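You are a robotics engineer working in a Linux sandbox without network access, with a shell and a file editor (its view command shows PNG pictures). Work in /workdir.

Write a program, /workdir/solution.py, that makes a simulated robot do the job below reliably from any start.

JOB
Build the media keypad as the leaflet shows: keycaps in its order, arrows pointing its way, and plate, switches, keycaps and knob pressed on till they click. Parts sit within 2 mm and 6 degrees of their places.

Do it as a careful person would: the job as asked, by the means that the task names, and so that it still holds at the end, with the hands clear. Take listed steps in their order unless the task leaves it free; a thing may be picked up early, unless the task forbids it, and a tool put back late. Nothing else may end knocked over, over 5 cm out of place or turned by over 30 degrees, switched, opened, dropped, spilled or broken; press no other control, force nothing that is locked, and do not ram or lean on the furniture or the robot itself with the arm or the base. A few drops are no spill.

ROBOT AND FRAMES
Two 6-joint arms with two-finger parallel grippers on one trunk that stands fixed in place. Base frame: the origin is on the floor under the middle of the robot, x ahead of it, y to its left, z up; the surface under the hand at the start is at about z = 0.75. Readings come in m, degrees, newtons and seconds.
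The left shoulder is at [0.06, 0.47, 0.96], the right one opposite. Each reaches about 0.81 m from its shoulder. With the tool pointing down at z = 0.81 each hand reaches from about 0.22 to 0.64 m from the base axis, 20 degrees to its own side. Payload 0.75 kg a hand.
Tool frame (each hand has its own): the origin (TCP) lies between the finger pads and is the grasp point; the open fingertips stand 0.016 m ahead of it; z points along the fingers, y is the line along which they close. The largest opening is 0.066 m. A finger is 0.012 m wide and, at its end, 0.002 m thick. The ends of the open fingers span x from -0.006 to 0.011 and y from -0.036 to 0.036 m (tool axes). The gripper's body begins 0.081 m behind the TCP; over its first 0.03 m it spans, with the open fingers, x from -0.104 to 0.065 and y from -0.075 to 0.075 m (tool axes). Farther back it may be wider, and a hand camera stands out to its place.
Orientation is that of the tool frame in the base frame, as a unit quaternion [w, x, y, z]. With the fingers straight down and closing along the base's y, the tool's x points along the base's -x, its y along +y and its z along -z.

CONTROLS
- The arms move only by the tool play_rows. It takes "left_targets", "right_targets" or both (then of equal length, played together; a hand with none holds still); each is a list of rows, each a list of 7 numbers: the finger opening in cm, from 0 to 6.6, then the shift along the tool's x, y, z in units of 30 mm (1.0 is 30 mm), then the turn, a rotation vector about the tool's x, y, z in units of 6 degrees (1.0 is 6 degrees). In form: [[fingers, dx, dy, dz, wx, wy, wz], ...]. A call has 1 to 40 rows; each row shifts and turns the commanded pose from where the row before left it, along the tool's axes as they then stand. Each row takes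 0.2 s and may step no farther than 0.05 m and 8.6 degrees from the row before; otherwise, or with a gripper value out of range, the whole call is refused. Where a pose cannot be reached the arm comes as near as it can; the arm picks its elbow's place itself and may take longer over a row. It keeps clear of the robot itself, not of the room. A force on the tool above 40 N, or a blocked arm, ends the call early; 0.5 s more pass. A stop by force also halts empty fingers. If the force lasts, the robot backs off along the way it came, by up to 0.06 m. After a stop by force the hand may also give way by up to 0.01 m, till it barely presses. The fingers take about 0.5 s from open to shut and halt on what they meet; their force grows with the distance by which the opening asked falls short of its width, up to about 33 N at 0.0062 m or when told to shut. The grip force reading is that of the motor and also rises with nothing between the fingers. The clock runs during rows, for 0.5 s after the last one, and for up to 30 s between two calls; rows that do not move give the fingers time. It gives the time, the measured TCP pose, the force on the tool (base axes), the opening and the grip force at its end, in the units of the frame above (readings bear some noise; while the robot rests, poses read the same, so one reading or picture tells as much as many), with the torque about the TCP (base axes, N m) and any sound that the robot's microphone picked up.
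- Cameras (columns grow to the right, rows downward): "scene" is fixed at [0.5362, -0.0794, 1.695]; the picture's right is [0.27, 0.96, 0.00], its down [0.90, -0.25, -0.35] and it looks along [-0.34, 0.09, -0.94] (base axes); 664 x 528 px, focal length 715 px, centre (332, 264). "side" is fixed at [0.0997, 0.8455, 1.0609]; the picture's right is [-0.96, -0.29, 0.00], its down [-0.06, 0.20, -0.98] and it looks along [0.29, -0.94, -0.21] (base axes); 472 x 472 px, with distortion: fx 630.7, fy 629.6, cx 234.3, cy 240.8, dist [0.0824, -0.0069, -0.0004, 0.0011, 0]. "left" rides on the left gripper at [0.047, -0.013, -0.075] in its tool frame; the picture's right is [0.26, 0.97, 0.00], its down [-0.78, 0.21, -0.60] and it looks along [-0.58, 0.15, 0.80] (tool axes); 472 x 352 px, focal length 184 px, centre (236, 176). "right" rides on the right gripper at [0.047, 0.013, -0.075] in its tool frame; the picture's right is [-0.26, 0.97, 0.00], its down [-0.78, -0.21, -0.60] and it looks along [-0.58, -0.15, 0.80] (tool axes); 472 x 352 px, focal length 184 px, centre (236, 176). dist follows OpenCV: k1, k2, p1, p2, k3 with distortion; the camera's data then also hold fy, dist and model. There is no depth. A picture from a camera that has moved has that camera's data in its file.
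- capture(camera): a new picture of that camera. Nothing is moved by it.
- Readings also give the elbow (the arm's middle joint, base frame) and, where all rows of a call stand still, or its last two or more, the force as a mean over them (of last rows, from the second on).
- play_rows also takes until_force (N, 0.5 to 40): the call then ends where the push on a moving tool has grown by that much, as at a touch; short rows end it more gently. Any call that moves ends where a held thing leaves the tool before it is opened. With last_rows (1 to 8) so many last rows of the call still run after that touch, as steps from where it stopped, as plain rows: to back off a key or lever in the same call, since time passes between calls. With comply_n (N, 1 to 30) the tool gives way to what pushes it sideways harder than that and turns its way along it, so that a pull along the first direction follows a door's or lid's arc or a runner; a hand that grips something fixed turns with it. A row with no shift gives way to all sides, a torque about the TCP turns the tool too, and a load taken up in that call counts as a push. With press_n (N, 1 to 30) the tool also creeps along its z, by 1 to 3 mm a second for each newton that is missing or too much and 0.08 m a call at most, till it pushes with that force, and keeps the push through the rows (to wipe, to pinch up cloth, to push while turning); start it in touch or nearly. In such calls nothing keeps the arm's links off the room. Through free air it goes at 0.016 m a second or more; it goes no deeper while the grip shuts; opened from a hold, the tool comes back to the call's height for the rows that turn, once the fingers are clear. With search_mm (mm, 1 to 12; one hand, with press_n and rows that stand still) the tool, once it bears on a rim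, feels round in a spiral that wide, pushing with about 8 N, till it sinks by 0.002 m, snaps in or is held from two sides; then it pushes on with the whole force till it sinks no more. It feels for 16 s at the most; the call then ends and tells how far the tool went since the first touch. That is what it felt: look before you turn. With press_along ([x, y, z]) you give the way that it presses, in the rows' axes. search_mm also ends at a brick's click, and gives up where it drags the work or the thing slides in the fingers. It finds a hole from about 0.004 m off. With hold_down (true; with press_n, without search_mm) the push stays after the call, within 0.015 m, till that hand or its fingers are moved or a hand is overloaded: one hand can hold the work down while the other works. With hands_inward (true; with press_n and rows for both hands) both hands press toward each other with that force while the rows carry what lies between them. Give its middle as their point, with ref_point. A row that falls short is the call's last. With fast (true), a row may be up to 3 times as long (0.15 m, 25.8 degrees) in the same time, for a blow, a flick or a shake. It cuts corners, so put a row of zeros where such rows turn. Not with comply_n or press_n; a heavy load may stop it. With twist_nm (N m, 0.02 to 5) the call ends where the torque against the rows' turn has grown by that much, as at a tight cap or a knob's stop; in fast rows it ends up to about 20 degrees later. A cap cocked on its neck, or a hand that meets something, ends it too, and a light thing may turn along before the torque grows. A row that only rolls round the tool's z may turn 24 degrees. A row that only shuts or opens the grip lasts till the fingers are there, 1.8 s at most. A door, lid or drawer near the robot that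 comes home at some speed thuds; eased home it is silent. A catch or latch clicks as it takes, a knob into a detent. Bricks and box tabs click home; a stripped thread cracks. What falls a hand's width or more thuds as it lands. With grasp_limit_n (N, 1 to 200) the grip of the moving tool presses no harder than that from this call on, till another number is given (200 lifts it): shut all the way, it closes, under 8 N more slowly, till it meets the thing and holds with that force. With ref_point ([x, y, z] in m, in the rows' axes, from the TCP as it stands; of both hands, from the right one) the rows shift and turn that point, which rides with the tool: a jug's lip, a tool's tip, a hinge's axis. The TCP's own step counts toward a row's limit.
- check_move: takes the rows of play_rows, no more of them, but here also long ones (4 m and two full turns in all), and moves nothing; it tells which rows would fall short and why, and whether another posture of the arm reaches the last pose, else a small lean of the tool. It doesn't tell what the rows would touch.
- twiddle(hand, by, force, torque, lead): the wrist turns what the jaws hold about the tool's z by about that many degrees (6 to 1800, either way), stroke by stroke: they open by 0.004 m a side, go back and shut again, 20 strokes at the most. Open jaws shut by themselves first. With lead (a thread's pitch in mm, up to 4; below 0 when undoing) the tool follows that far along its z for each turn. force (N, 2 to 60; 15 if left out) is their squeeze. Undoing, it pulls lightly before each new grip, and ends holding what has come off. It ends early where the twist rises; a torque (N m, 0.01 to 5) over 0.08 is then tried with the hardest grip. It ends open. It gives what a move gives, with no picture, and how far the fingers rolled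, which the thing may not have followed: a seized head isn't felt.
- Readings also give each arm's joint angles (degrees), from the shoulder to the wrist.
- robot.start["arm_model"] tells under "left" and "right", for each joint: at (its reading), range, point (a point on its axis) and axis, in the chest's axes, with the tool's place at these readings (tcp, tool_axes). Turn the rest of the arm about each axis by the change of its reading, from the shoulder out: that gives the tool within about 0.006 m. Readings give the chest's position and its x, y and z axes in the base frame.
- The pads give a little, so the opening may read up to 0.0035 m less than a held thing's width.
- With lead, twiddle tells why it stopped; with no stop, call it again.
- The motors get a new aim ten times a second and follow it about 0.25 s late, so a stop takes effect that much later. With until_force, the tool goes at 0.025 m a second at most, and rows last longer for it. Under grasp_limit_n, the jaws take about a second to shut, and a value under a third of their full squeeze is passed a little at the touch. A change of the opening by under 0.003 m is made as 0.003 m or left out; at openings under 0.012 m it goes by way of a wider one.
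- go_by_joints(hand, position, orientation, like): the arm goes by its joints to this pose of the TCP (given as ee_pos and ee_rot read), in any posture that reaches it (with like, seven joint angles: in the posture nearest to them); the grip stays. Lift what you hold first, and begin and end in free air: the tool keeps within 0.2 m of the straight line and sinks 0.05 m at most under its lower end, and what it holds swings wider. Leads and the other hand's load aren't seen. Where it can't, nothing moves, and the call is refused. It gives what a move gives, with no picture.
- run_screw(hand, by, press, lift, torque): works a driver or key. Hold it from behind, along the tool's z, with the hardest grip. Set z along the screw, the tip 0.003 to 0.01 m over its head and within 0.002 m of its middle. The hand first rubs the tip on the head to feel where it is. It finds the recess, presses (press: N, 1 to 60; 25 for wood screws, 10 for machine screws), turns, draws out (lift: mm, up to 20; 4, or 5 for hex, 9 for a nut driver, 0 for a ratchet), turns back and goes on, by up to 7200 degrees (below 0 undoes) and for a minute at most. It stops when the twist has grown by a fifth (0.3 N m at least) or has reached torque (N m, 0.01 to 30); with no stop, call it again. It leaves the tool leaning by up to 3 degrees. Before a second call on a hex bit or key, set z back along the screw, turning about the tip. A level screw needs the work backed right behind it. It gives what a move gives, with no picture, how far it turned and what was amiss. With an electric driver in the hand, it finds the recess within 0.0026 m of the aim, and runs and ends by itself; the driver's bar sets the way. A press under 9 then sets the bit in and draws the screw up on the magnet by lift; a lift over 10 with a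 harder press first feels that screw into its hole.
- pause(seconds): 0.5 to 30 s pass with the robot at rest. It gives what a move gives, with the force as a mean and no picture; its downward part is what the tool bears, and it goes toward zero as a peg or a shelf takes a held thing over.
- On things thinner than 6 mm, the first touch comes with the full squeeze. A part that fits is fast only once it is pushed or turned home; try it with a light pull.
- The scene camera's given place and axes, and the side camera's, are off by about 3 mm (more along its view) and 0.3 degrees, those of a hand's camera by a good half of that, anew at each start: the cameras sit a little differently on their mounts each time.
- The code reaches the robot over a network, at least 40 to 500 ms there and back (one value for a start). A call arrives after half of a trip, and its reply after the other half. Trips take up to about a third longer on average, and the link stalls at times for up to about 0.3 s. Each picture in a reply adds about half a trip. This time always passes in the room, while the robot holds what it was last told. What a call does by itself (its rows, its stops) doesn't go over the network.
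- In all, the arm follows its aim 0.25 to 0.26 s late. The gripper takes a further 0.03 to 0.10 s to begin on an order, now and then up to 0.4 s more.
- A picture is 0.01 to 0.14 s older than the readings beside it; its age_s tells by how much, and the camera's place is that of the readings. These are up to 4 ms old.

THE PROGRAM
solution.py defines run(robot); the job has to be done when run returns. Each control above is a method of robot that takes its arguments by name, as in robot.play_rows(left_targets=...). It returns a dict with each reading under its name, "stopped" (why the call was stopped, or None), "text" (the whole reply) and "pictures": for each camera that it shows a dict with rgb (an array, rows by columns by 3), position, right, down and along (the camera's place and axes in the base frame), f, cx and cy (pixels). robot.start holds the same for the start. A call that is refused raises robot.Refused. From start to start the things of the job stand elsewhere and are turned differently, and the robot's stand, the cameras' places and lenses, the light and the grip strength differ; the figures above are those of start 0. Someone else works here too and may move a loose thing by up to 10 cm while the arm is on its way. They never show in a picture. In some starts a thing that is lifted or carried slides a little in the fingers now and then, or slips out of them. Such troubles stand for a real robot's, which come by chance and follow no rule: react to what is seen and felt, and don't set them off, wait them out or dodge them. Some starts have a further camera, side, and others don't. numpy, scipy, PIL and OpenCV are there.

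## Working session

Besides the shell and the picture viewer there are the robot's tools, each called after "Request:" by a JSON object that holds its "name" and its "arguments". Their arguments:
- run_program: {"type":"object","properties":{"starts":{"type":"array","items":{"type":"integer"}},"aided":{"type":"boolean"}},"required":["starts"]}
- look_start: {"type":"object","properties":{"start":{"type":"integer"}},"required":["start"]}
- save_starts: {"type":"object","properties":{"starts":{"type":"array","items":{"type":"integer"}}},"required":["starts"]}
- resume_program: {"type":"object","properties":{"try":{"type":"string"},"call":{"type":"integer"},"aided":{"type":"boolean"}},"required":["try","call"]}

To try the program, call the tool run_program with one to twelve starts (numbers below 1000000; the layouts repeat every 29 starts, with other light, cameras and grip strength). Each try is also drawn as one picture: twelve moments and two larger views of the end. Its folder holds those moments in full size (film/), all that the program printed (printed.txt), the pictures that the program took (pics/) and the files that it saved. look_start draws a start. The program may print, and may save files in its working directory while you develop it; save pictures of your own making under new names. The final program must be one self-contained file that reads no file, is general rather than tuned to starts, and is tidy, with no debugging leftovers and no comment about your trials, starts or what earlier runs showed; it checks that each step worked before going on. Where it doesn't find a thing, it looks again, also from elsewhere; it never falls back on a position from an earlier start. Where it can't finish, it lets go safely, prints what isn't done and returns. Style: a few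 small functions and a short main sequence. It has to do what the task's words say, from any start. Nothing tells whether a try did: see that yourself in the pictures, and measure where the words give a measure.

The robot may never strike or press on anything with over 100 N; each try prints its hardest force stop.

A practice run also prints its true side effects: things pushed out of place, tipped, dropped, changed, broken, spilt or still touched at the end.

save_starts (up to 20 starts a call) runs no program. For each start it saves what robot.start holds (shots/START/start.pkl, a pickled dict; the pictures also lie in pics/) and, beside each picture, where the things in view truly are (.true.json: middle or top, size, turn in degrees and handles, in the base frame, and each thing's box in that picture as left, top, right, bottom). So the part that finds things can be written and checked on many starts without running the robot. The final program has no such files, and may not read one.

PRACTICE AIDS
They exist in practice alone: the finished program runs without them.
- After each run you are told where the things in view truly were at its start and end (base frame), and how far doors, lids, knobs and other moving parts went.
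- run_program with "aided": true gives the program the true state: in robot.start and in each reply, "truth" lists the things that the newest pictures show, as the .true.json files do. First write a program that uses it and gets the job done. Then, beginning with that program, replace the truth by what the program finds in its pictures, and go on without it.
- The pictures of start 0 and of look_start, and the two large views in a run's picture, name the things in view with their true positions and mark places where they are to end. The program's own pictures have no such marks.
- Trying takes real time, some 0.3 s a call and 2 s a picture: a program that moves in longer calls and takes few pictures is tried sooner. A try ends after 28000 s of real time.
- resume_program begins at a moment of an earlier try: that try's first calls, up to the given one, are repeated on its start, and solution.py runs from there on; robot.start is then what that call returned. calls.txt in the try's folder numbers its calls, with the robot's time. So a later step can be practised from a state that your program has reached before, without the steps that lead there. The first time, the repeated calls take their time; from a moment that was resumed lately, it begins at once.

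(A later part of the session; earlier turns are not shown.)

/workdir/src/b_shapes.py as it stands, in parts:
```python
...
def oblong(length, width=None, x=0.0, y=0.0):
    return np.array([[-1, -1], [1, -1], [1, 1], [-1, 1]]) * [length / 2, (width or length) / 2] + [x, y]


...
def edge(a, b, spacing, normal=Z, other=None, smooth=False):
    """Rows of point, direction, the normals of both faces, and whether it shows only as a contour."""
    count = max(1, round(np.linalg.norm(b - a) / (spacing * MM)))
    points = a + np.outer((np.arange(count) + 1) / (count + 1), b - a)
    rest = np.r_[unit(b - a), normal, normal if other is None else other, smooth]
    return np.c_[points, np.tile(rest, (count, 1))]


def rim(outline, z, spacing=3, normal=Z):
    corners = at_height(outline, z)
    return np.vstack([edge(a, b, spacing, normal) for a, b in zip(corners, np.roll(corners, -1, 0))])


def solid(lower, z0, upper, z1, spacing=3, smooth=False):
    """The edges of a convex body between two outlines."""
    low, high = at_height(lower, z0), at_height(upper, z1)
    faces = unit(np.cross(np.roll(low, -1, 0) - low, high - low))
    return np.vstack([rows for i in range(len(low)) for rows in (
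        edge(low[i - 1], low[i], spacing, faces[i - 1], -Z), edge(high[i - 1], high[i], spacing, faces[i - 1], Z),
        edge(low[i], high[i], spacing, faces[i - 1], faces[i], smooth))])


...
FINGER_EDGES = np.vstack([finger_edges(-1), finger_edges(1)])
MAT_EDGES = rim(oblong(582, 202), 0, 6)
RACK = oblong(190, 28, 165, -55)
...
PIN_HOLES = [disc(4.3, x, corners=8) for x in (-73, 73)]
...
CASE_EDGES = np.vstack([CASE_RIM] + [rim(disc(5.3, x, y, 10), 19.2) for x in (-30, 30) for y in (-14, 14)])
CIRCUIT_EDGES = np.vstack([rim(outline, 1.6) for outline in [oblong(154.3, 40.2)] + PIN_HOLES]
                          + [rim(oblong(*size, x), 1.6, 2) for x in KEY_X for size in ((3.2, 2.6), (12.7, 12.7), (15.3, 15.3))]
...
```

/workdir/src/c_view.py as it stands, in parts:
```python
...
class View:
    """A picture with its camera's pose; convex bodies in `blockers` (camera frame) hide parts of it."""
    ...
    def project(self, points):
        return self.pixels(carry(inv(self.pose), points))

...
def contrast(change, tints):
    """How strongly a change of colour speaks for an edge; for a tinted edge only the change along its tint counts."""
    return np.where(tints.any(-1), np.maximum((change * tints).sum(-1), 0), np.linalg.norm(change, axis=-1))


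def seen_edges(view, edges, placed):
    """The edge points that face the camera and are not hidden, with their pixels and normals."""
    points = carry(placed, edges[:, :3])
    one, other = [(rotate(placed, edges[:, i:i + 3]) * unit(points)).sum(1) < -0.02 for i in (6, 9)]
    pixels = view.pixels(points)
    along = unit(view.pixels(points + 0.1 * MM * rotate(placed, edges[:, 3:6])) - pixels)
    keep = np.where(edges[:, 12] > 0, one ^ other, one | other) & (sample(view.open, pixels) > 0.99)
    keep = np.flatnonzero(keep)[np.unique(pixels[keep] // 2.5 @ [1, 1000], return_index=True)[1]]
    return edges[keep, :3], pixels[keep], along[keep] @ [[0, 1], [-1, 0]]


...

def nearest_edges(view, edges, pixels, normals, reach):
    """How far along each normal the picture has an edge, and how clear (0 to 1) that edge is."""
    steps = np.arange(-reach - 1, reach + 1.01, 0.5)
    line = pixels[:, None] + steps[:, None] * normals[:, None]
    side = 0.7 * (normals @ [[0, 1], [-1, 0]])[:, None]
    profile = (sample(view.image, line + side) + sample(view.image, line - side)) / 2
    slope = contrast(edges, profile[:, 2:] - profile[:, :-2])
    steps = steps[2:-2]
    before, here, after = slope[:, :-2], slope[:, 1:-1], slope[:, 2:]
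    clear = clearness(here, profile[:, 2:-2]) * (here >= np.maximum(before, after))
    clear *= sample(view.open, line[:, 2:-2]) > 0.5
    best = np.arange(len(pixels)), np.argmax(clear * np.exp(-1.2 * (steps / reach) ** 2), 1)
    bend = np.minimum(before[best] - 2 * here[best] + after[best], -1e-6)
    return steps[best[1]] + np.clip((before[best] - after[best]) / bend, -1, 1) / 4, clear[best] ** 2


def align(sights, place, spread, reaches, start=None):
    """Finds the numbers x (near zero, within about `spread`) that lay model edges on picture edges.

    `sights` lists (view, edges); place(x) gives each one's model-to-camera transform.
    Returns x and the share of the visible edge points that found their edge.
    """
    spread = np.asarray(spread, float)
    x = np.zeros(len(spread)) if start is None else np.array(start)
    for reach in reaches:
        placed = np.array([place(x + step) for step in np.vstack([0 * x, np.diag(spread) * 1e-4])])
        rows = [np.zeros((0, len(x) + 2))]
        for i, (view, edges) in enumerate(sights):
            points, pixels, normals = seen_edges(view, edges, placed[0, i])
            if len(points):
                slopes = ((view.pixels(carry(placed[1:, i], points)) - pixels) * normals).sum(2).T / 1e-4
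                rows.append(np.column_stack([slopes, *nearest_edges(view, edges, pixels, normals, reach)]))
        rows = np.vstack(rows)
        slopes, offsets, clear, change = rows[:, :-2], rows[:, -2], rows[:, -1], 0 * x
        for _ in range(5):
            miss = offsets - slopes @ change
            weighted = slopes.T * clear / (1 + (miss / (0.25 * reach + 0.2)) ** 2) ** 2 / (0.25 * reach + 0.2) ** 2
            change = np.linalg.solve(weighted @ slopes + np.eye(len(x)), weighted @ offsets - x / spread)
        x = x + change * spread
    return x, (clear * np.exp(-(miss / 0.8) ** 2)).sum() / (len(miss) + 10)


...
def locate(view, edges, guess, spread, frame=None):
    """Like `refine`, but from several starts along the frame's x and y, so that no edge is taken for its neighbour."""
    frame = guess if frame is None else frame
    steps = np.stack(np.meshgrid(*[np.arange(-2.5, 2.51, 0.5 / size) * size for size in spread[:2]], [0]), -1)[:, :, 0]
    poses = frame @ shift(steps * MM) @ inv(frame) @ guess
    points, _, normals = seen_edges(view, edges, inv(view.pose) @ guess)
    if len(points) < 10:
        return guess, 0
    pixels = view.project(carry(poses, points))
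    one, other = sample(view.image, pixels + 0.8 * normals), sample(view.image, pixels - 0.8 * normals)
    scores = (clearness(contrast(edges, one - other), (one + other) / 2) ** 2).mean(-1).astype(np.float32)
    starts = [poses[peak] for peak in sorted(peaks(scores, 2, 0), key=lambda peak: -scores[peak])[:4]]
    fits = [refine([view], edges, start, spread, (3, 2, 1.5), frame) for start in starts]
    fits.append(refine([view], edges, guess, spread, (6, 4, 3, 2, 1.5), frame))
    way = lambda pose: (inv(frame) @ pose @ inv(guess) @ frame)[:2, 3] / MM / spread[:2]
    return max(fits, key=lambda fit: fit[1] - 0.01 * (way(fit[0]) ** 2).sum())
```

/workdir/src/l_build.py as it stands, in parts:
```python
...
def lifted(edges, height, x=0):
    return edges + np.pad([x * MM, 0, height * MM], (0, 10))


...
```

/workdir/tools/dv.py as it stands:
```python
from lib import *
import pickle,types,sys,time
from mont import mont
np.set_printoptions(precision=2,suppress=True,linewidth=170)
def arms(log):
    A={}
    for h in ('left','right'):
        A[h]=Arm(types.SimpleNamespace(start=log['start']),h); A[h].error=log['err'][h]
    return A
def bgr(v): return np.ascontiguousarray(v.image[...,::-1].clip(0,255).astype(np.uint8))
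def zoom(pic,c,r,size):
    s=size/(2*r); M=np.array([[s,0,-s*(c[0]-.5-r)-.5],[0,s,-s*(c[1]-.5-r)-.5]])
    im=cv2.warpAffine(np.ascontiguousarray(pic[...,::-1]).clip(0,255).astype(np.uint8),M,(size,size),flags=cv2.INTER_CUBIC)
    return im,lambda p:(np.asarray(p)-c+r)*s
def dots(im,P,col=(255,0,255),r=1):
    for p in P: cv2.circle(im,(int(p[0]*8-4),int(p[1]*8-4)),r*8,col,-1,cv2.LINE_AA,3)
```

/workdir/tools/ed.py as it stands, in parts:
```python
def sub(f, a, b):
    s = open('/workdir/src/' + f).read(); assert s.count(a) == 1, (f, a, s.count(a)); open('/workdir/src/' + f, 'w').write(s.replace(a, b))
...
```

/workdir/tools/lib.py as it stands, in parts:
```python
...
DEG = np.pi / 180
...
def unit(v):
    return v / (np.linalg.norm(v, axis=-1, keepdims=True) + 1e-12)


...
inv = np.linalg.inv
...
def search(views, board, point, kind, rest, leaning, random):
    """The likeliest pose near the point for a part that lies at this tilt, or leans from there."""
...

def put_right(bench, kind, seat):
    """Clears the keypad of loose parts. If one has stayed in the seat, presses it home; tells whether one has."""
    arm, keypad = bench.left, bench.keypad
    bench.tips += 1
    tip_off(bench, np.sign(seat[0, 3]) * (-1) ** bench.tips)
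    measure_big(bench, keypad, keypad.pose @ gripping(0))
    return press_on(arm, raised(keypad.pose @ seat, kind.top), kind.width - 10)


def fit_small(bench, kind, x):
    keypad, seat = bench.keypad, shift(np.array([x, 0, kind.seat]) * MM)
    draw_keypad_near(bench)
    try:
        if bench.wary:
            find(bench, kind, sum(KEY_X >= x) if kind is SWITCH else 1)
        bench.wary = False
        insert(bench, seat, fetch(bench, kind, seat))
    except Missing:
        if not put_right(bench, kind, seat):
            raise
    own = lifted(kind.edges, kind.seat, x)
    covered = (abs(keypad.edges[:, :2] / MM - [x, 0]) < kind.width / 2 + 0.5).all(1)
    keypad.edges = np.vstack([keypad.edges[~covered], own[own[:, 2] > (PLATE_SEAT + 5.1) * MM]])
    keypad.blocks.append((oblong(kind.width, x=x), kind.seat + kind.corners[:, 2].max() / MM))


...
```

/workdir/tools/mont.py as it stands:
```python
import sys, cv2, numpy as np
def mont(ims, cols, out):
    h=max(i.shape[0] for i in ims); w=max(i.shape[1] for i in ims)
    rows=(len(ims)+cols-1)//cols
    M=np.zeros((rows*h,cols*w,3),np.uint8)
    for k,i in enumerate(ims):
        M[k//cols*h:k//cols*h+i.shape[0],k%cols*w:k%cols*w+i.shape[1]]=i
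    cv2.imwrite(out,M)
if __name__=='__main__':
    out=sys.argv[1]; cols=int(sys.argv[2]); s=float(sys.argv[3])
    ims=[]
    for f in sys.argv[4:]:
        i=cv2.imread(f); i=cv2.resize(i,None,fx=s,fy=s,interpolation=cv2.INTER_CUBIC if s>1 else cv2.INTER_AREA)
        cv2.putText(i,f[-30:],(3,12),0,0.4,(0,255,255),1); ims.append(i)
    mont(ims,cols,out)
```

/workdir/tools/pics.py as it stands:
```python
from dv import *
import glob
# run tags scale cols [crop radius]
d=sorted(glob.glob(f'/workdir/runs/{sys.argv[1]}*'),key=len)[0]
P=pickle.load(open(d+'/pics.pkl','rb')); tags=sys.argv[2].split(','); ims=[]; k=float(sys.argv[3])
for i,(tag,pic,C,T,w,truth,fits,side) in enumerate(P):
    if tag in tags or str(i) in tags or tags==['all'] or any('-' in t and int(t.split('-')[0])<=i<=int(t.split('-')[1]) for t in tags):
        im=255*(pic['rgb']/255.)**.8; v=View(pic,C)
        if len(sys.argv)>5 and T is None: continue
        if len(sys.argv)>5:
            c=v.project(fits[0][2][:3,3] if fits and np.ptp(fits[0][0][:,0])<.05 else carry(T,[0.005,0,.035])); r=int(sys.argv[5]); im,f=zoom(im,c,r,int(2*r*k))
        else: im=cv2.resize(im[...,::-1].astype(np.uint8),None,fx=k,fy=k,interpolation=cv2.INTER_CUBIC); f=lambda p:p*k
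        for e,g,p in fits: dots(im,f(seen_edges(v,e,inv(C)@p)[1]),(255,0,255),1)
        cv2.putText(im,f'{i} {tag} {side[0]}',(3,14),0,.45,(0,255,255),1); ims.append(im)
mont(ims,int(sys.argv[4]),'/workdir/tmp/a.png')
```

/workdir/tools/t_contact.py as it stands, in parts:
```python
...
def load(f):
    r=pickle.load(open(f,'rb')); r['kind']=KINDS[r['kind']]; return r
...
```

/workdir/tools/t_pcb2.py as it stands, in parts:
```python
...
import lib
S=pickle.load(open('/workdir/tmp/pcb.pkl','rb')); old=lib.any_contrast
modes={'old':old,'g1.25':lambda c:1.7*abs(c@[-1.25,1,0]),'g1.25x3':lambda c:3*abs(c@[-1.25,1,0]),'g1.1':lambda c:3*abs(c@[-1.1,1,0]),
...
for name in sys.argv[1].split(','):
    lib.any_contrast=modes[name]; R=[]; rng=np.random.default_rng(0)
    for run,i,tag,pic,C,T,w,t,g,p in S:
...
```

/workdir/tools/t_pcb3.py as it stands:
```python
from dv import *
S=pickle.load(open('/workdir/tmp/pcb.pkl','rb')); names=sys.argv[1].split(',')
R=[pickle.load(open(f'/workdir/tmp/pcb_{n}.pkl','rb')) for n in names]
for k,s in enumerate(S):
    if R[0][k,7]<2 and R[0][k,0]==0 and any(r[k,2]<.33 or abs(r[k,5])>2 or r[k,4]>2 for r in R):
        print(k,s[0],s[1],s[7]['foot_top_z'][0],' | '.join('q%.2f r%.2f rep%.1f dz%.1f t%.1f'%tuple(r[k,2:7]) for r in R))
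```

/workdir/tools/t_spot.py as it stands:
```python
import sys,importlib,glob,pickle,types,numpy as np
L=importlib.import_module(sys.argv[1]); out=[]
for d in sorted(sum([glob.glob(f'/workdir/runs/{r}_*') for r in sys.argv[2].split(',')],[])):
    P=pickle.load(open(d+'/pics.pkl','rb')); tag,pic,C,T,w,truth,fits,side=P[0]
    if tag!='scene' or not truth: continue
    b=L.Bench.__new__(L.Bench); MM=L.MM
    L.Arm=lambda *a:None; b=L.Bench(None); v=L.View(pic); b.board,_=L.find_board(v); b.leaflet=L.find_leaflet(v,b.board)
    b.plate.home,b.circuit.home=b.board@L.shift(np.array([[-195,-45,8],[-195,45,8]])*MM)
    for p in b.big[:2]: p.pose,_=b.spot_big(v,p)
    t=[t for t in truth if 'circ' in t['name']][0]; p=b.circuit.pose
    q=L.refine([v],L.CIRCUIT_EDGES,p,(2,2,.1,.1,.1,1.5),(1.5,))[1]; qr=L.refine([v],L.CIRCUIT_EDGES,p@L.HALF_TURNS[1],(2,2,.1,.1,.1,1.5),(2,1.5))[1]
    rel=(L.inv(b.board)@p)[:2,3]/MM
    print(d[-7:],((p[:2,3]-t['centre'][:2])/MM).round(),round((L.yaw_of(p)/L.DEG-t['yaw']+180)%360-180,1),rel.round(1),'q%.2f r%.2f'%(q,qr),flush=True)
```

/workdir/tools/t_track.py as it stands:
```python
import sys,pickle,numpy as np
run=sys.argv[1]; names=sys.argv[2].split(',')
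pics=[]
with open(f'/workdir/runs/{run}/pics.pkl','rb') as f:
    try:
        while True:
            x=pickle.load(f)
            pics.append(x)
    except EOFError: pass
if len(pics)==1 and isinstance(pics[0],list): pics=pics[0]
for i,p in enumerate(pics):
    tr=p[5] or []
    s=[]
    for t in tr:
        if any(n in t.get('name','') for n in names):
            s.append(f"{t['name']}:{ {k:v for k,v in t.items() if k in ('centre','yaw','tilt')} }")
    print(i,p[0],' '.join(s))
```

```bash
cd /workdir/tools; python3 - <<'E'
from ed import *
sub('c_view.py','"""The edge points that face the camera and are not hidden, with their pixels and normals."""','"""The edge points that face the camera and are not hidden, with their pixels, normals and tints."""')
sub('c_view.py','along[keep] @ [[0, 1], [-1, 0]]\n','along[keep] @ [[0, 1], [-1, 0]], edges[keep, 13:].astype(np.float32)\n')
sub('c_view.py','def nearest_edges(view, edges, pixels, normals, reach):','def nearest_edges(view, pixels, normals, tints, reach):')
sub('c_view.py','slope = contrast(edges, profile[:, 2:] - profile[:, :-2])','slope = contrast(profile[:, 2:] - profile[:, :-2], tints[:, None])')
sub('c_view.py','points, pixels, normals = seen_edges(','points, pixels, normals, tints = seen_edges(')
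sub('c_view.py','nearest_edges(view, edges, pixels, normals, reach)]','nearest_edges(view, pixels, normals, tints, reach)]')
sub('c_view.py','points, _, normals = seen_edges(','points, _, normals, tints = seen_edges(')
sub('c_view.py','contrast(edges, one - other)','contrast(one - other, tints)')
sub('l_build.py','(0, 10))','(0, 13))')
sub('b_shapes.py','''"""Rows of point, direction, the normals of both faces, and whether it shows only as a contour."""''','''"""Rows of point, direction, the normals of both faces, whether it shows only as a contour, and a tint."""''')
sub('b_shapes.py','other is None else other, smooth]','other is None else other, smooth, 0, 0, 0]')
sub('b_shapes.py','''def solid(lower''','''def tinted(edges, tint):
    """These edges, known by this change of red, green and blue from their inside to their outside."""
    return edges + np.pad(tint, (13, 0))


def solid(lower''')
sub('b_shapes.py','MAT_EDGES = rim(oblong(582, 202), 0, 6)','MAT_EDGES = tinted(rim(oblong(582, 202), 0, 6), [3, -3, 0])')
sub('b_shapes.py','''np.vstack([rim(outline, 1.6) for outline in [oblong(154.3, 40.2)] + PIN_HOLES]''','''np.vstack([tinted(rim(oblong(154.3, 40.2), 1.6), [6, -5, 0])] + [rim(hole, 1.6) for hole in PIN_HOLES]''')
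E
python3 build.py ../exp/trace.py
sed -i 's/; old=lib.any_contrast/; old=None/; s/lib.any_contrast=modes\[name\]; //' t_pcb2.py
(python3 t_pcb2.py new > ../tmp/o2.txt & python3 t_spot.py lib 066,067,068 > ../tmp/o1.txt; wait); cat ../tmp/o2.txt; cut -c1-80 ../tmp/o1.txt | awk '{print $1,$(NF-1),$NF}' | tr '\n' ';'; python3 t_pcb3.py old,new
```

```text
new stands 72 q [0.46 0.63 0.74] q-qr [0.08 0.15 0.2 ] repeat [0.07 0.21 0.47] dz [-2.01 -1.15 -0.39  0.12  0.71] tilt [0.16 0.42 0.77]
new on case 229 q [0.24 0.39 0.6 ] q-qr [0.01 0.1  0.17] repeat [0.13 0.39 5.54] dz [-1.28 -0.68 -0.13  0.6   5.22] tilt [0.29 0.75 4.53]
new held 73 q [0.46 0.49 0.57] q-qr [0.01 0.04 0.13] repeat [0.09 1.81 5.05] dz [-0.99 -0.42  0.48  1.76  2.69] tilt [0.24 0.86 1.13]
tart227 q0.54 r0.50;tart401 q0.65 r0.57;tart402 q0.73 r0.66;tart403 q0.68 r0.56;tart404 q0.61 r0.52;tart405 q0.73 r0.60;tart406 q0.56 r0.49;tart407 q0.61 r0.53;tart409 q0.64 r0.54;tart410 q0.69 r0.58;start59 q0.72 r0.58;start66 q0.77 r0.64;tart340 q0.76 r0.62;tart341 q0.56 r0.56;tart342 q0.67 r0.61;tart343 q0.69 r0.61;tart344 q0.64 r0.59;tart345 q0.68 r0.57;tart346 q0.72 r0.64;tart347 q0.73 r0.61;tart348 q0.59 r0.53;tart349 q0.66 r0.56;tart350 q0.65 r0.53;tart351 q0.64 r0.55;tart352 q0.59 r0.53;tart353 q0.73 r0.61;tart354 q0.69 r0.57;tart355 q0.76 r0.62;tart357 q0.66 r0.58;tart358 q0.55 r0.48;tart359 q0.73 r0.64;tart360 q0.50 r0.42;tart361 q0.67 r0.58;tart362 q0.75 r0.63;tart363 q0.62 r0.54;tart365 q0.63 r0.57;142 /063_start59 12 0.78 q0.62 r0.41 rep4.5 dz3.5 t1.4 | q0.69 r0.48 rep0.2 dz0.7 t0.4
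161 066_start401 13 0.78 q0.46 r0.36 rep0.9 dz2.7 t0.7 | q0.49 r0.36 rep0.3 dz0.4 t0.2
162 066_start401 14 0.78 q0.46 r0.36 rep0.1 dz2.8 t0.7 | q0.49 r0.35 rep0.1 dz0.6 t0.3
172 066_start402 21 0.78 q0.30 r0.24 rep3.6 dz0.7 t0.2 | q0.37 r0.27 rep0.1 dz-0.2 t0.5
173 066_start403 2 0.769 q0.61 r0.42 rep0.2 dz-1.4 t0.1 | q0.64 r0.46 rep0.2 dz-2.0 t0.2
175 066_start403 4 0.78 q0.38 r0.28 rep0.5 dz2.2 t0.8 | q0.40 r0.29 rep0.2 dz-0.3 t0.2
176 066_start403 5 0.78 q0.36 r0.27 rep1.9 dz2.3 t0.9 | q0.38 r0.27 rep0.1 dz-0.3 t0.2
177 066_start403 6 0.78 q0.35 r0.27 rep3.5 dz0.2 t0.1 | q0.39 r0.27 rep0.1 dz-0.3 t0.2
178 066_start403 13 0.78 q0.37 r0.28 rep5.1 dz2.8 t1.1 | q0.37 r0.28 rep0.4 dz-0.2 t0.2
306 067_start348 5 0.78 q0.31 r0.26 rep0.4 dz-0.4 t0.2 | q0.39 r0.31 rep0.2 dz-0.2 t0.5
307 067_start348 6 0.78 q0.32 r0.27 rep0.4 dz-0.4 t0.2 | q0.38 r0.29 rep0.3 dz-0.2 t0.4
308 067_start348 7 0.78 q0.32 r0.26 rep0.2 dz-0.5 t0.3 | q0.39 r0.29 rep0.1 dz-0.3 t0.5
331 068_start353 10 0.78 q0.55 r0.44 rep1.3 dz4.3 t1.0 | q0.62 r0.44 rep0.2 dz-0.4 t0.5
332 068_start353 11 0.78 q0.51 r0.43 rep3.9 dz1.8 t0.5 | q0.61 r0.42 rep0.2 dz-0.3 t0.6
333 068_start353 12 0.78 q0.57 r0.42 rep3.4 dz2.2 t1.3 | q0.66 r0.48 rep1.2 dz0.4 t0.3
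334 068_start353 16 0.78 q0.50 r0.44 rep2.9 dz3.8 t2.0 | q0.66 r0.54 rep0.3 dz1.2 t1.8
335 068_start353 17 0.78 q0.38 r0.34 rep1.4 dz1.9 t2.4 | q0.60 r0.41 rep3.6 dz0.0 t0.2
340 068_start353 24 0.78 q0.53 r0.45 rep3.2 dz3.2 t0.7 | q0.73 r0.55 rep0.5 dz0.6 t0.2
345 068_start353 30 0.78 q0.54 r0.41 rep1.2 dz4.2 t0.9 | q0.60 r0.42 rep0.1 dz-0.5 t0.5
346 068_start353 32 0.78 q0.57 r0.45 rep1.2 dz2.6 t0.7 | q0.72 r0.54 rep0.4 dz0.8 t0.2
347 068_start353 33 0.78 q0.59 r0.42 rep0.1 dz4.0 t1.4 | q0.59 r0.40 rep0.2 dz0.0 t0.4
348 068_start353 40 0.78 q0.42 r0.35 rep0.1 dz4.6 t1.5 | q0.47 r0.35 rep0.1 dz0.2 t0.1
349 068_start353 41 0.78 q0.28 r0.27 rep2.1 dz5.9 t1.9 | q0.24 r0.23 rep0.5 dz4.1 t1.2
350 068_start353 48 0.78 q0.43 r0.36 rep0.1 dz6.4 t4.7 | q0.40 r0.34 rep0.3 dz3.9 t4.3
351 068_start353 49 0.78 q0.27 r0.24 rep1.4 dz5.1 t4.8 | q0.24 r0.21 rep5.5 dz5.2 t4.5
352 068_start353 56 0.78 q0.42 r0.35 rep0.3 dz2.3 t4.7 | q0.49 r0.37 rep0.0 dz0.7 t4.5
353 068_start353 57 0.78 q0.33 r0.27 rep5.1 dz0.9 t4.6 | q0.45 r0.36 rep0.3 dz0.7 t4.4
354 068_start353 64 0.78 q0.67 r0.47 rep4.7 dz0.5 t4.5 | q0.74 r0.53 rep0.1 dz-0.1 t4.4
355 068_start353 65 0.78 q0.54 r0.41 rep7.0 dz-0.3 t4.2 | q0.58 r0.46 rep0.7 dz-0.6 t4.2
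359 068_start353 70 0.78 q0.57 r0.38 rep0.0 dz3.4 t1.2 | q0.60 r0.43 rep0.1 dz-0.0 t0.4
```

```bash
cd /workdir; python3 - <<'E'
import glob,re
D=[]
for f in sorted(glob.glob('runs/06[0-8]_*/out.txt')):
    L=[l for l in open(f) if re.match(r'\s*measure_big pic',l)]
    for a,b in zip(L[::2],L[1::2]):
        qa,qb=[float(re.search(r' q([\d.]+)',x).group(1)) for x in (a,b)]
        if qa<qb-0.015: print(f,a.strip()[:24],qb)
E
cd tools; python3 t_track.py 068_start358 switch | cut -c1-420 | sed -n '1p;52p;81p;85p'; grep -n "TROUBLE" ../runs/068_start358/out.txt | head; python3 pics.py 068_start358 0,80,84,85,86,87 1.3 3
```

```text
runs/060_start302/out.txt measure_big pic120 q0.53 0.57
runs/060_start302/out.txt measure_big pic232 q0.51 0.55
runs/066_start59/out.txt measure_big pic26 q0.18  0.2
runs/066_start59/out.txt measure_big pic51 q0.56  0.71
runs/066_start59/out.txt measure_big pic57 q0.43  0.53
0 scene switch plate:{'centre': [0.295, 0.405, 0.771], 'yaw': -90.0, 'tilt': 0} key switch:{'centre': [0.205, 0.303, 0.757], 'yaw': 154.0, 'tilt': 147} key switch:{'centre': [0.42, 0.113, 0.768], 'yaw': 42.0, 'tilt': 0} key switch:{'centre': [0.371, -0.063, 0.768], 'yaw': -171.0, 'tilt': 0} key switch:{'centre': [0.32, 0.022, 0.768], 'yaw': 154.0, 'tilt': 0} key switch:{'centre': [0.412, 0.012, 0.768], 'yaw': 44.0, '
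51 scene switch plate:{'centre': [0.319, 0.225, 0.784], 'yaw': -5.0, 'tilt': 0} key switch:{'centre': [0.205, 0.303, 0.757], 'yaw': 154.0, 'tilt': 147} key switch:{'centre': [0.284, 0.229, 0.789], 'yaw': 174.0, 'tilt': 0} key switch:{'centre': [0.322, 0.225, 0.789], 'yaw': 85.0, 'tilt': 0} key switch:{'centre': [0.303, 0.227, 0.789], 'yaw': -6.0, 'tilt': 0} key switch:{'centre': [0.265, 0.23, 0.789], 'yaw': -6.0, 'ti
80 scene switch plate:{'centre': [0.32, 0.224, 0.784], 'yaw': 175.0, 'tilt': 0} key switch:{'centre': [0.205, 0.303, 0.757], 'yaw': 154.0, 'tilt': 147} key switch:{'centre': [0.355, 0.221, 0.789], 'yaw': -5.0, 'tilt': 0} key switch:{'centre': [0.317, 0.225, 0.789], 'yaw': -95.0, 'tilt': 0} key switch:{'centre': [0.336, 0.223, 0.789], 'yaw': 175.0, 'tilt': 0} key switch:{'centre': [0.374, 0.22, 0.789], 'yaw': 175.0, '
84 inspect switch plate:{'centre': [0.32, 0.224, 0.784], 'yaw': 175.0, 'tilt': 0} key switch:{'centre': [0.205, 0.303, 0.757], 'yaw': 154.0, 'tilt': 147} key switch:{'centre': [0.355, 0.221, 0.789], 'yaw': -5.0, 'tilt': 0} key switch:{'centre': [0.317, 0.225, 0.789], 'yaw': -95.0, 'tilt': 0} key switch:{'centre': [0.336, 0.223, 0.789], 'yaw': 175.0, 'tilt': 0} key switch:{'centre': [0.374, 0.22, 0.789], 'yaw': 175.0,
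298:  TROUBLE a switch is missing
390:  TROUBLE a switch is missing
489:  TROUBLE a switch is missing
576:  TROUBLE a switch is missing
657:  TROUBLE a switch is missing
749:  TROUBLE a switch is missing
833:  TROUBLE a switch is missing
928:  TROUBLE a switch is missing
```

View /workdir/tmp/a.png

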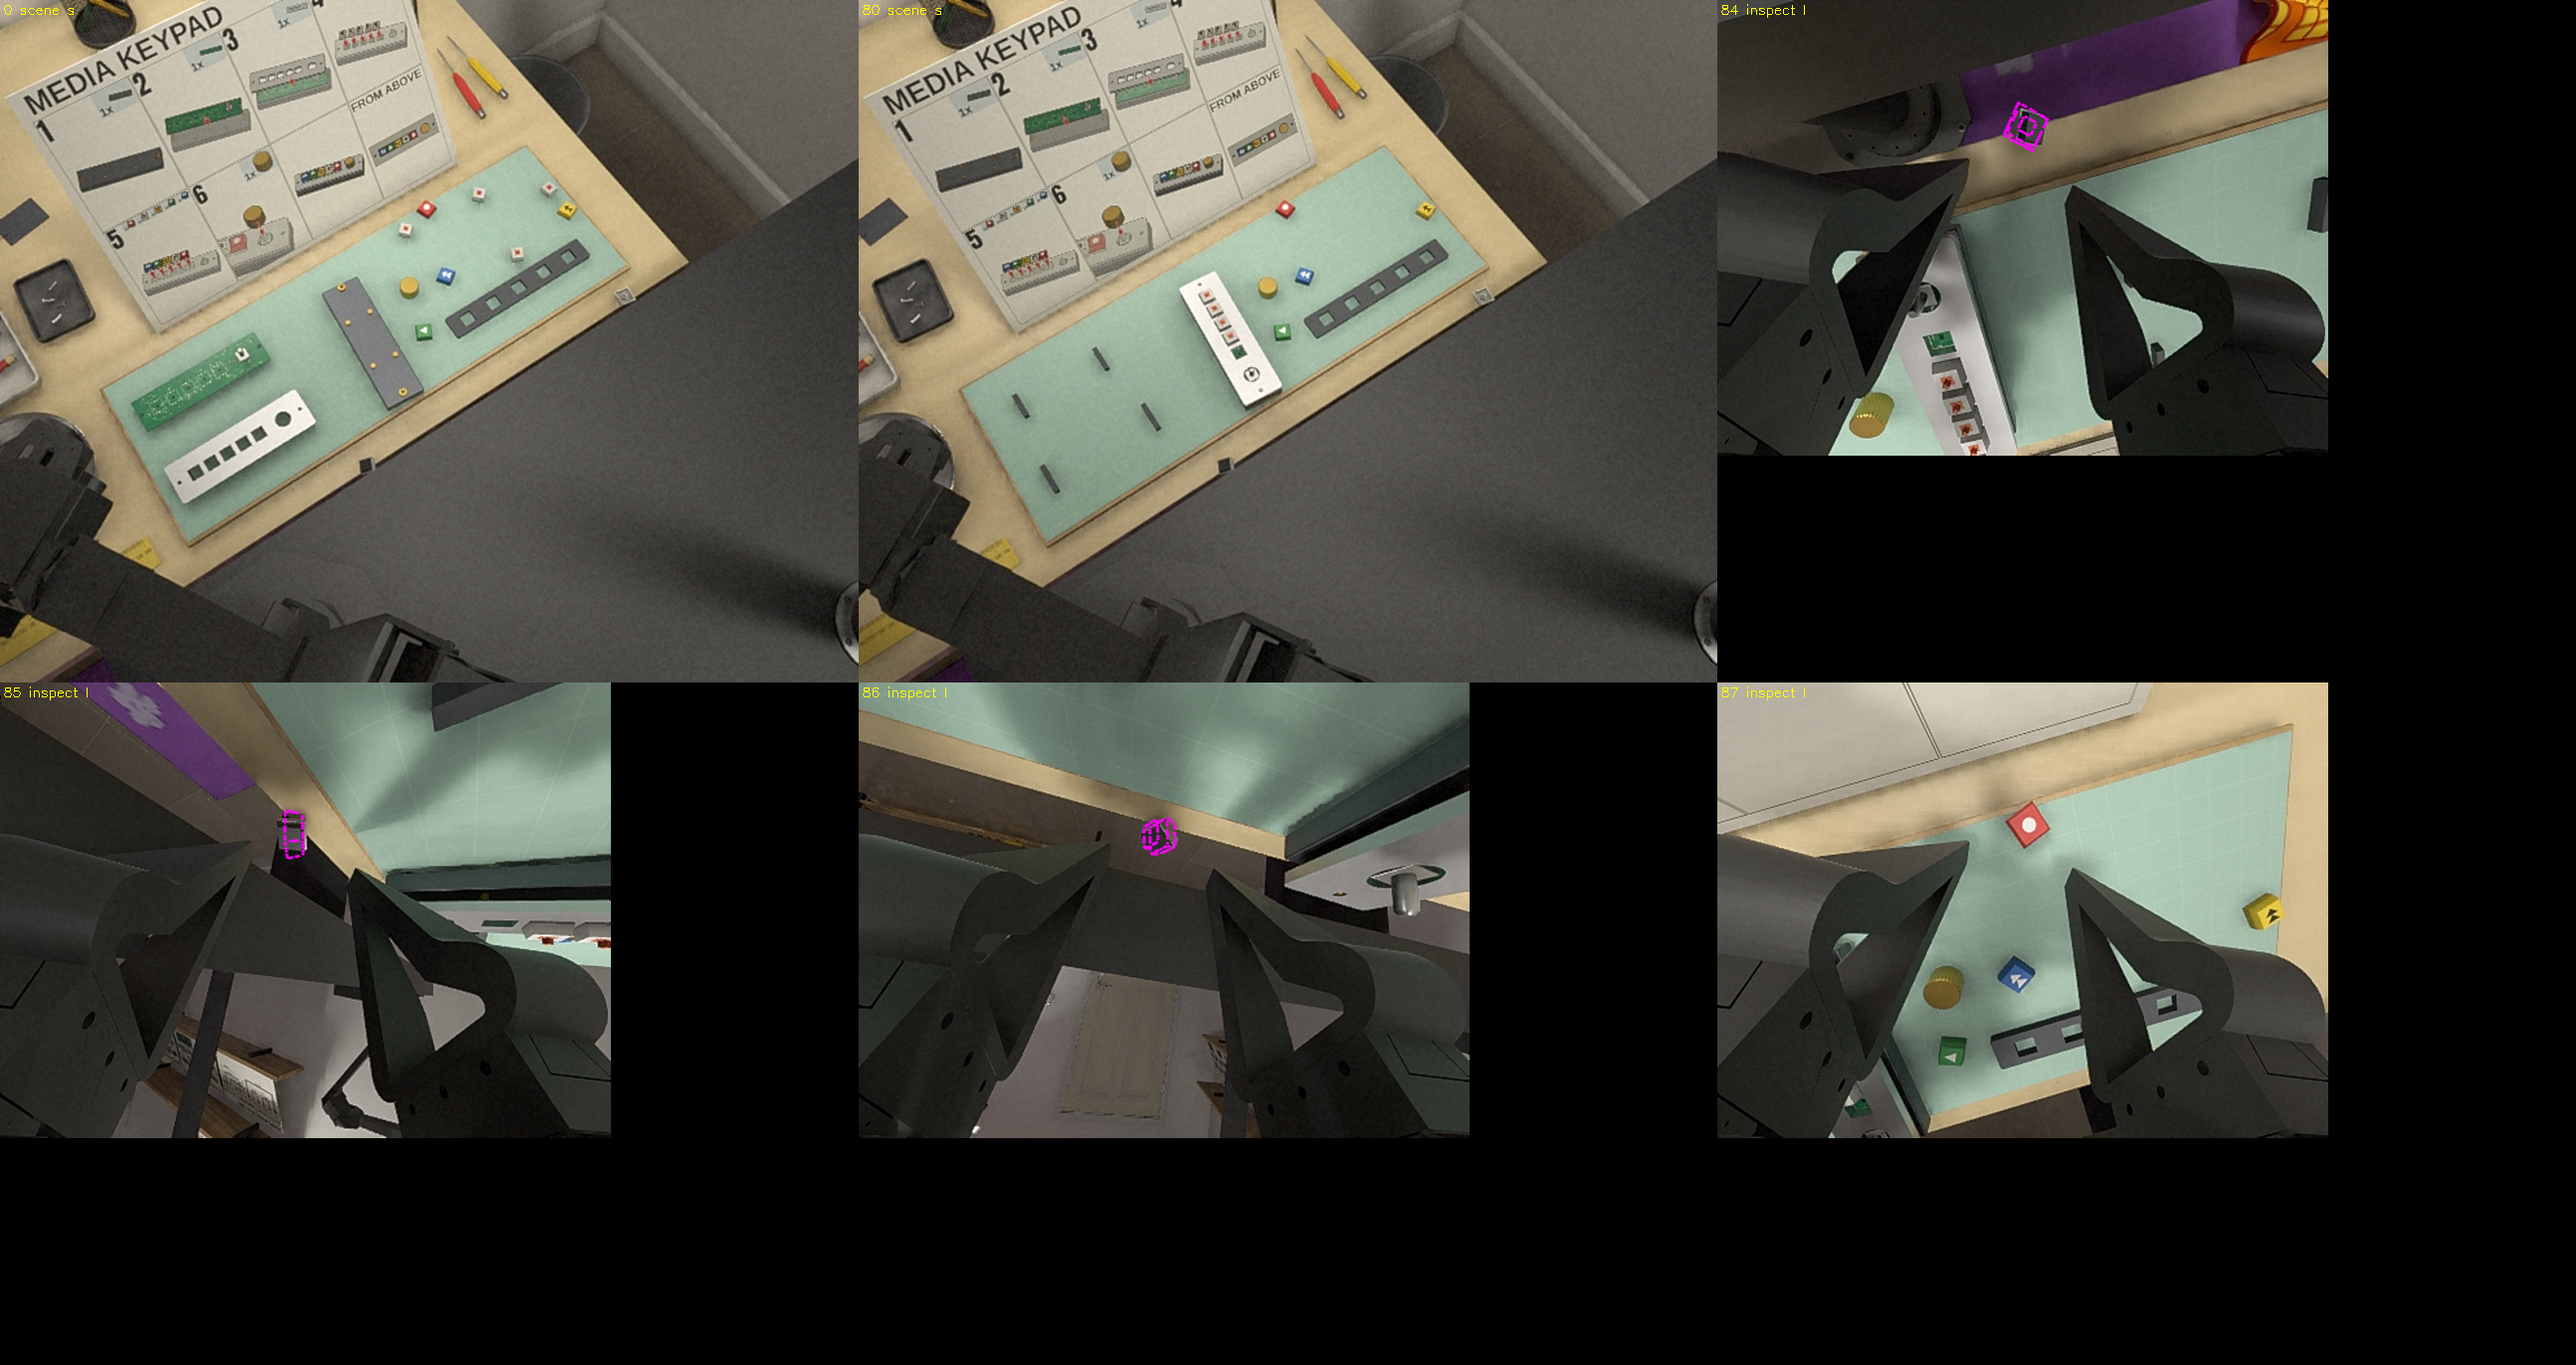

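```bash
cd /workdir; for d in runs/*; do s=${d##*start}; if [ $((s%29)) = 10 ]; then echo $d $(tail -1 $d/printed.txt 2>/dev/null | cut -c1-100); fi; done; cat src/h_parts.py; cat src/e_room.py | sed -n 1,45p; grep -n "pic8[3-6]" -B3 -A1 runs/068_start358/out.txt | cut -c1-170 | head -30
```

```text
runs/026_start39
runs/041_start10 end #937
runs/042_start10
runs/068_start358 end #1952
# ---------------------------------------------------------------- recognising small parts

def to_segment(points, a, b):
    """The squared distance from the segment between a and b."""
    x, y, (dx, dy) = points[..., 0] - a[0], points[..., 1] - a[1], b - a
    share = np.clip((x * dx + y * dy) / (dx * dx + dy * dy + 1e-9), 0, 1)
    return (x - share * dx) ** 2 + (y - share * dy) ** 2


def find_paints(view, board):
    """Notes for each pixel how likely it shows each of PAINTS, and any thing at all. The mat sets the white balance."""
    level = np.log(view.image + 5)
    hue = level[..., ::2] - level[..., 1:2]
    spots = view.project(carry(board, at_height(np.mgrid[-285:286:5, -95:96:5].reshape(2, -1).T, 0)))
    on_mat = sample(hue, spots)[(sample(view.open, spots) > 0.99) & (sample(view.image, spots).max(1) < 245)]
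    mat = MINT
    for spread in (0.15, 0.08, 0.04):
        weights = np.exp(-((on_mat - mat) ** 2).sum(1) / spread ** 2 / 2)
        mat = (weights @ on_mat + 1e-3 * MINT) / (weights.sum() + 1e-3)
    hue -= (mat - MINT).astype(np.float32)
    depth = np.linalg.norm(hue, axis=2)
    misfit = [to_segment(hue, 0.55 * np.float32(full), 4 * np.float32(full)) / (0.04 + 0.14 * depth) ** 2 for full in HUES.values()]
    misfit += [(depth / 0.065) ** 2, np.minimum(to_segment(hue, MINT, WOOD), to_segment(hue, WOOD, PLYWOOD)) / 0.05 ** 2]
    *hues, grey, ground = np.exp(-np.minimum(misfit, 50) / 2).astype(np.float32)
    light = level.mean(2)
    light -= cv2.blur(light * ground, (45, 45)) / (cv2.blur(ground, (45, 45)) + 1e-9)
    pale, dark, lit = 1 / (1 + np.exp([-5 * (light + 0.8), 6 * (light + 0.5), -8 * (light + 0.65)]))
    scale = view.open / (sum(hues) + grey + ground + 0.03)
    view.shares = np.dstack([*hues, grey * pale, grey * dark + ground * (1 - lit), ground * lit]) * scale[..., None]
    view.cover = (sum(hues) + grey) * scale


def likeness(view, skin, poses):
    """For each pose, the area (mm²) on which the picture shows the part's paints rather than the ground."""
    placed = (inv(view.pose) @ poses).astype(np.float32)
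    facing = np.maximum(-np.einsum("ni,nij->nj", unit(placed[:, :3, 3]), placed[:, :3, :3]) @ skin[:, 3:6].T, 0)
    rows, columns, count = view.shares.shape
    column, row = np.moveaxis(view.pixels(carry(placed, skin[:, :3])).astype(np.int32), -1, 0)
    cell = (row.clip(0, rows - 1) * columns + column.clip(0, columns - 1)) * count
    return (facing * (view.shares.take(cell + skin[:, 6].astype(int)) - view.shares.take(cell + count - 1))).sum(1)


def off_board(board, points):
    """How far (mm) the points lie outside the board's outline."""
    return (abs(carry(inv(board), points)[..., :2]) / MM - [295, 105]).max(-1)


def floor_under(board, points):
    return board[2, 3] - (off_board(board, points) > 2) * (MAT_Z - TABLE_Z)


def grounded(kind, poses, floor):
    """These poses, raised or lowered till the part stands on the floor."""
    return shift(np.multiply.outer(floor - carry(poses, kind.corners)[..., 2].min(-1), Z)) @ poses


def lying(kind, board, rest, guesses):
    """Poses of a part that rests at this tilt, for rows of x, y, yaw and lean about x and y."""
    points = guesses[:, :3] * [1, 1, 0]
    poses = turn(guesses[:, [3, 4, 2]] * [1, 1, 0]) @ about(Z, guesses[:, 2]) @ about(Y, rest * DEG)
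    poses[:, :3, 3] = points - poses[:, :3, 2] * kind.middle * MM
    return grounded(kind, poses, floor_under(board, points))


def search(views, board, point, kind, rest, leaning, random):
    """The likeliest pose near the point for a part that lies at this tilt, or leans from there."""
    skin = kind.skin[::5] * [1, 1, 1, 5, 5, 5, 1]
    spread = np.array([5 * MM, 5 * MM, 2, 0.45 * leaning, 0.45 * leaning])
    best = np.array([[*point[:2], 0, 0, 0]])
    for count, keep in ((600, 24), (300, 12), (200, 8), (150, 5), (100, 1)):
        guesses = np.vstack([best, np.resize(best, (count, 5)) + random.normal(size=(count, 5)) * spread])
        poses = lying(kind, board, rest, guesses)
        in_edge = abs(off_board(board, centre(kind, poses)) - 4) < 2 - leaning
        scores = np.mean([likeness(view, skin, poses) for view in views], 0) - 0.5 * (gap(guesses, point) / MM) ** 2
        scores -= 999 * (in_edge | (np.hypot(*guesses[:, 3:].T) > 55 * DEG))
        best = guesses[np.argsort(-scores)[:keep]]
        spread = np.minimum(spread * 0.55, [2 * MM, 2 * MM, 0.3, 0.2, 0.2])
    return lying(kind, board, rest, best)[0]


def centre(kind, pose):
    return carry(pose, kind.middle * MM * Z)


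def mark_contrast(views, kind, poses):
    """How clearly (-1 to 1) the pictures show the part's mark, for each alias of its pose in them."""
    points, normal, paints = kind.marked[:, :3], unit(kind.marked[0, 3:6]), kind.marked[:, 6]
    mark = paints != paints[0]
    total, weight = 0, 0.5
    for view, pose in zip(views, poses):
        pixels = view.project(carry(pose @ kind.aliases, points))
        inked = np.log(sample(view.image, pixels) + 5) @ INKS[PAINTS[int(paints[mark][0])]]
        step = inked[:, mark].mean(1) - inked[:, ~mark].mean(1)
        facing = rotate(pose @ kind.aliases, normal) @ unit(view.pose[:3, 3] - centre(kind, pose))
        facing = np.clip(facing - 0.3, 0, 1) * sample(view.open, pixels).mean(1) ** 4
        total, weight = total + facing * np.tanh(2.5 * (step - 0.22)), weight + facing
    return total / weight


def fit_part(views, kind, guess, leaning):
    """Refines the pose by the part's edges, with each view a little off; gives how well it explains them, and the pose."""
    middle = shift(centre(kind, guess))
    spread = np.r_[np.array([6, 6, 6] if leaning else [1, 1, 6]) * DEG, np.tile([1.8, 1.8, 0.4], len(views)) * MM]
    poses = lambda x: shift(x[3:].reshape(-1, 3)) @ middle @ turn(x[:3]) @ inv(middle) @ guess
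    place = lambda x: inv([view.pose for view in views]) @ poses(x)
    sights = [(view, kind.edges) for view in views]
    x, _ = align(sights, place, spread, (4, 3, 2))
    guess = guess @ kind.aliases[np.argmax(mark_contrast(views, kind, poses(x)))]
    x, quality = align(sights, place, spread, (2, 1.5), x)
    paints = np.mean([likeness(view, kind.skin, pose[None]) for view, pose in zip(views, poses(x))])
    pose = moved_to(poses(x)[0], poses(x)[:, :3, 3].mean(0))
    looks = paints / 700 + 0.2 * mark_contrast(views, kind, poses(x))[0]
    return quality + looks - 0.17 * leaning + 0.05 * upright(pose) - 0.07 * (kind is SWITCH), pose


def upright(pose):
    return tilt_of(pose) < 15 * DEG


def readings(views, board, point, kinds):
    """What may lie at the point: rows of score, kind and pose."""
    paints = np.mean([paints_at(view, point + np.mgrid[-8:9:2, -8:9:2, 0:1].reshape(3, -1).T * MM) for view in views], 0)
    found, random = [], np.random.default_rng(0)
    for kind in kinds:
        for rest, leaning in 2 * [(rest, False) for rest in kind.rests] + 3 * [(0, True), (0, True), (kind.rests[-1], True)] + [(kind.rests[1], True)]:
            if resemblance(kind, paints) > 0.3:
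                score, pose = fit_part(views, kind, search(views, board, point, kind, rest, leaning, random), leaning)
                found.append((score, kind, grounded(kind, pose, floor_under(board, centre(kind, pose)))))
    return found


def propped_readings(views, board, point, kind):
    """Like `readings`, for a keycap that leans on the rack or on a stand."""
    found, spots = [], [spot for spot in board @ WALL_SPOTS if gap(spot[:3, 3], point) < 10 * MM]
    for spot, tilt, back in itertools.product(spots, (100, 115, 130, 145), (0, 2.5)):
        guess = spot @ shift(-back * MM * X) @ about(Y, tilt * DEG) @ shift(-kind.middle * MM * Z)
        score, pose = fit_part(views, kind, grounded(kind, guess, MAT_Z), True)
        found.append((score + 0.19, kind, grounded(kind, pose, MAT_Z)))
    return found


def paints_at(view, points):
    column, row = view.project(points).astype(int).clip(0, np.array(view.open.shape[::-1]) - 1).T
    return view.shares[row, column].mean(0)


def resemblance(kind, paints):
    """How well (0 to 1) a mix of paints suits this kind of part."""
    own = np.bincount(kind.skin[:, 6].astype(int), minlength=len(PAINTS)) / len(kind.skin)
    return np.sqrt(own * paints / (paints[:-1].sum() + 1e-3)).sum()


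# ---------------------------------------------------------------- keeping clear of things

MARGINS = np.array([-2, 0, 1, 2, 3, 5, 8, 12])
LEAFLET_LEAN = 27 * DEG


def along_outline(outline, spacing):
    return np.vstack([np.linspace(a, b, int(np.linalg.norm(b - a) / spacing) + 1, endpoint=False)
                      for a, b in zip(outline, np.roll(outline, -1, 0))])


def hand_points(width):
    """Points all over a hand whose fingers stand `width` apart; those of its body lie a little outside it."""
    layers = []
    for z in (16, 12, 8, 4, 0, -7, -14, -22, -31, -40, -60):
        back, front, thick = [np.interp(z, (-40, -20, 16), sizes) for sizes in ((-22, -14, -1.5), (31, 16, 8.5), (31, 18, 2))]
        layers += [(oblong(front - back, thick, (front + back) / 2, side * (width / MM + thick) / 2), z, 9 - z / 2)
                   for side in (-1, 1)]
    for outline, levels in ((oblong(58, 158), (-77, -102)), (oblong(28, 56, 55), (-66, -92)),
                            (oblong(60, 70, -78), (-91, -138)), (disc(100, corners=12), (-130, -170, -220))):
        layers += [(outline, z, 16) for z in levels]
    return np.vstack([at_height(along_outline(outline, max(spacing, 5)), z) for outline, z, spacing in layers])


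class Relief:
    """How high things stand around the board, with their outlines widened by each of MARGINS (mm)."""

    ORIGIN = np.array([450, 600])

    def __init__(self, board, leaflet, blocks):
        self.to_board = inv(board)
        x, y = np.meshgrid(np.arange(-450, 600) * MM, np.arange(-600, 400) * MM)
        (ax, ay, _, a), (bx, by, _, b) = (inv(leaflet) @ board)[:2]
        behind, beside = bx * x + by * y + b, abs(ax * x + ay * y + a)
        height = (TABLE_Z + (beside < 0.215) * np.clip(behind / np.tan(LEAFLET_LEAN), 0, 0.27)).astype(np.float32)
        for pose, outline, top in blocks:
            cover = np.zeros(height.shape, np.uint8)
            cv2.fillConvexPoly(cover, self.cells(carry(pose, at_height(outline, 0))), 1)
            np.maximum(height, pose[2, 3] + top * MM, out=height, where=cover > 0)
        self.heights = {margin: (cv2.dilate if margin > 0 else cv2.erode)(height, cv2.getStructuringElement(
            cv2.MORPH_ELLIPSE if margin < 5 else cv2.MORPH_RECT, (2 * abs(margin) + 1,) * 2)) for margin in MARGINS}

    def cells(self, points):
        return (carry(self.to_board, points)[..., :2] / MM + self.ORIGIN + 0.5).astype(np.int32)

305-   pic82 white  0.79 T179 | white  0.76 T179 | white  0.65 T178 | white  0.51 T0 | white  0.49 T0
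306-  < Thing(white keycap [210. -57. 755.] T179) True
307-  > inspect #502 t897  Thing(None [211. 300. 756.])
308:   pic84 white  0.30 T0 | white  0.28 T0 | switch 0.27 T104 | white  0.26 T99 | white  0.24 T179
309:   pic85 white  0.31 T99 | white  0.30 T99 | switch 0.30 T104 | switch 0.29 T0 | switch 0.28 T103
310:   pic86 switch 0.24 T104 | switch 0.24 T0 | white  0.23 T0 | white  0.21 T179 | white  0.21 T0
311-  < Thing(None [211. 300. 756.]) False
```

```bash
cd /workdir/tools; cat > t_edge.py <<'E'
from dv import *
d='/workdir/runs/'+sys.argv[1]; pt=np.array(eval(sys.argv[2]))
P=pickle.load(open(d+'/pics.pkl','rb')); ims=[]
for i,(tag,pic,C,T,w,truth,fits,side) in enumerate(P):
    v=View(pic,C); c=v.project(pt); dist=np.linalg.norm(C[:3,3]-pt)
    if (c>10).all() and (c<np.array(pic['rgb'].shape[1::-1])-10).all() and (dist<.22 and tag in('inspect','survey','put_right','fit_small') or tag=='scene' and i<90) and (inv(C)@np.r_[pt,1])[2]>0:
        r=int(.03*v.focal/dist); im=zoom(255*(pic['rgb']/255.)**.7,c,r,250)[0]; cv2.putText(im,f'{i} {tag} {np.arccos(unit(C[:3,3]-pt)[2])/DEG:.0f}',(3,14),0,.45,(0,255,255),1); ims.append(im)
mont(ims[:24],6,'/workdir/tmp/a.png')
E
python3 t_edge.py 068_start358 '[.207,.302,.757]'
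```

```text
(no output)
```

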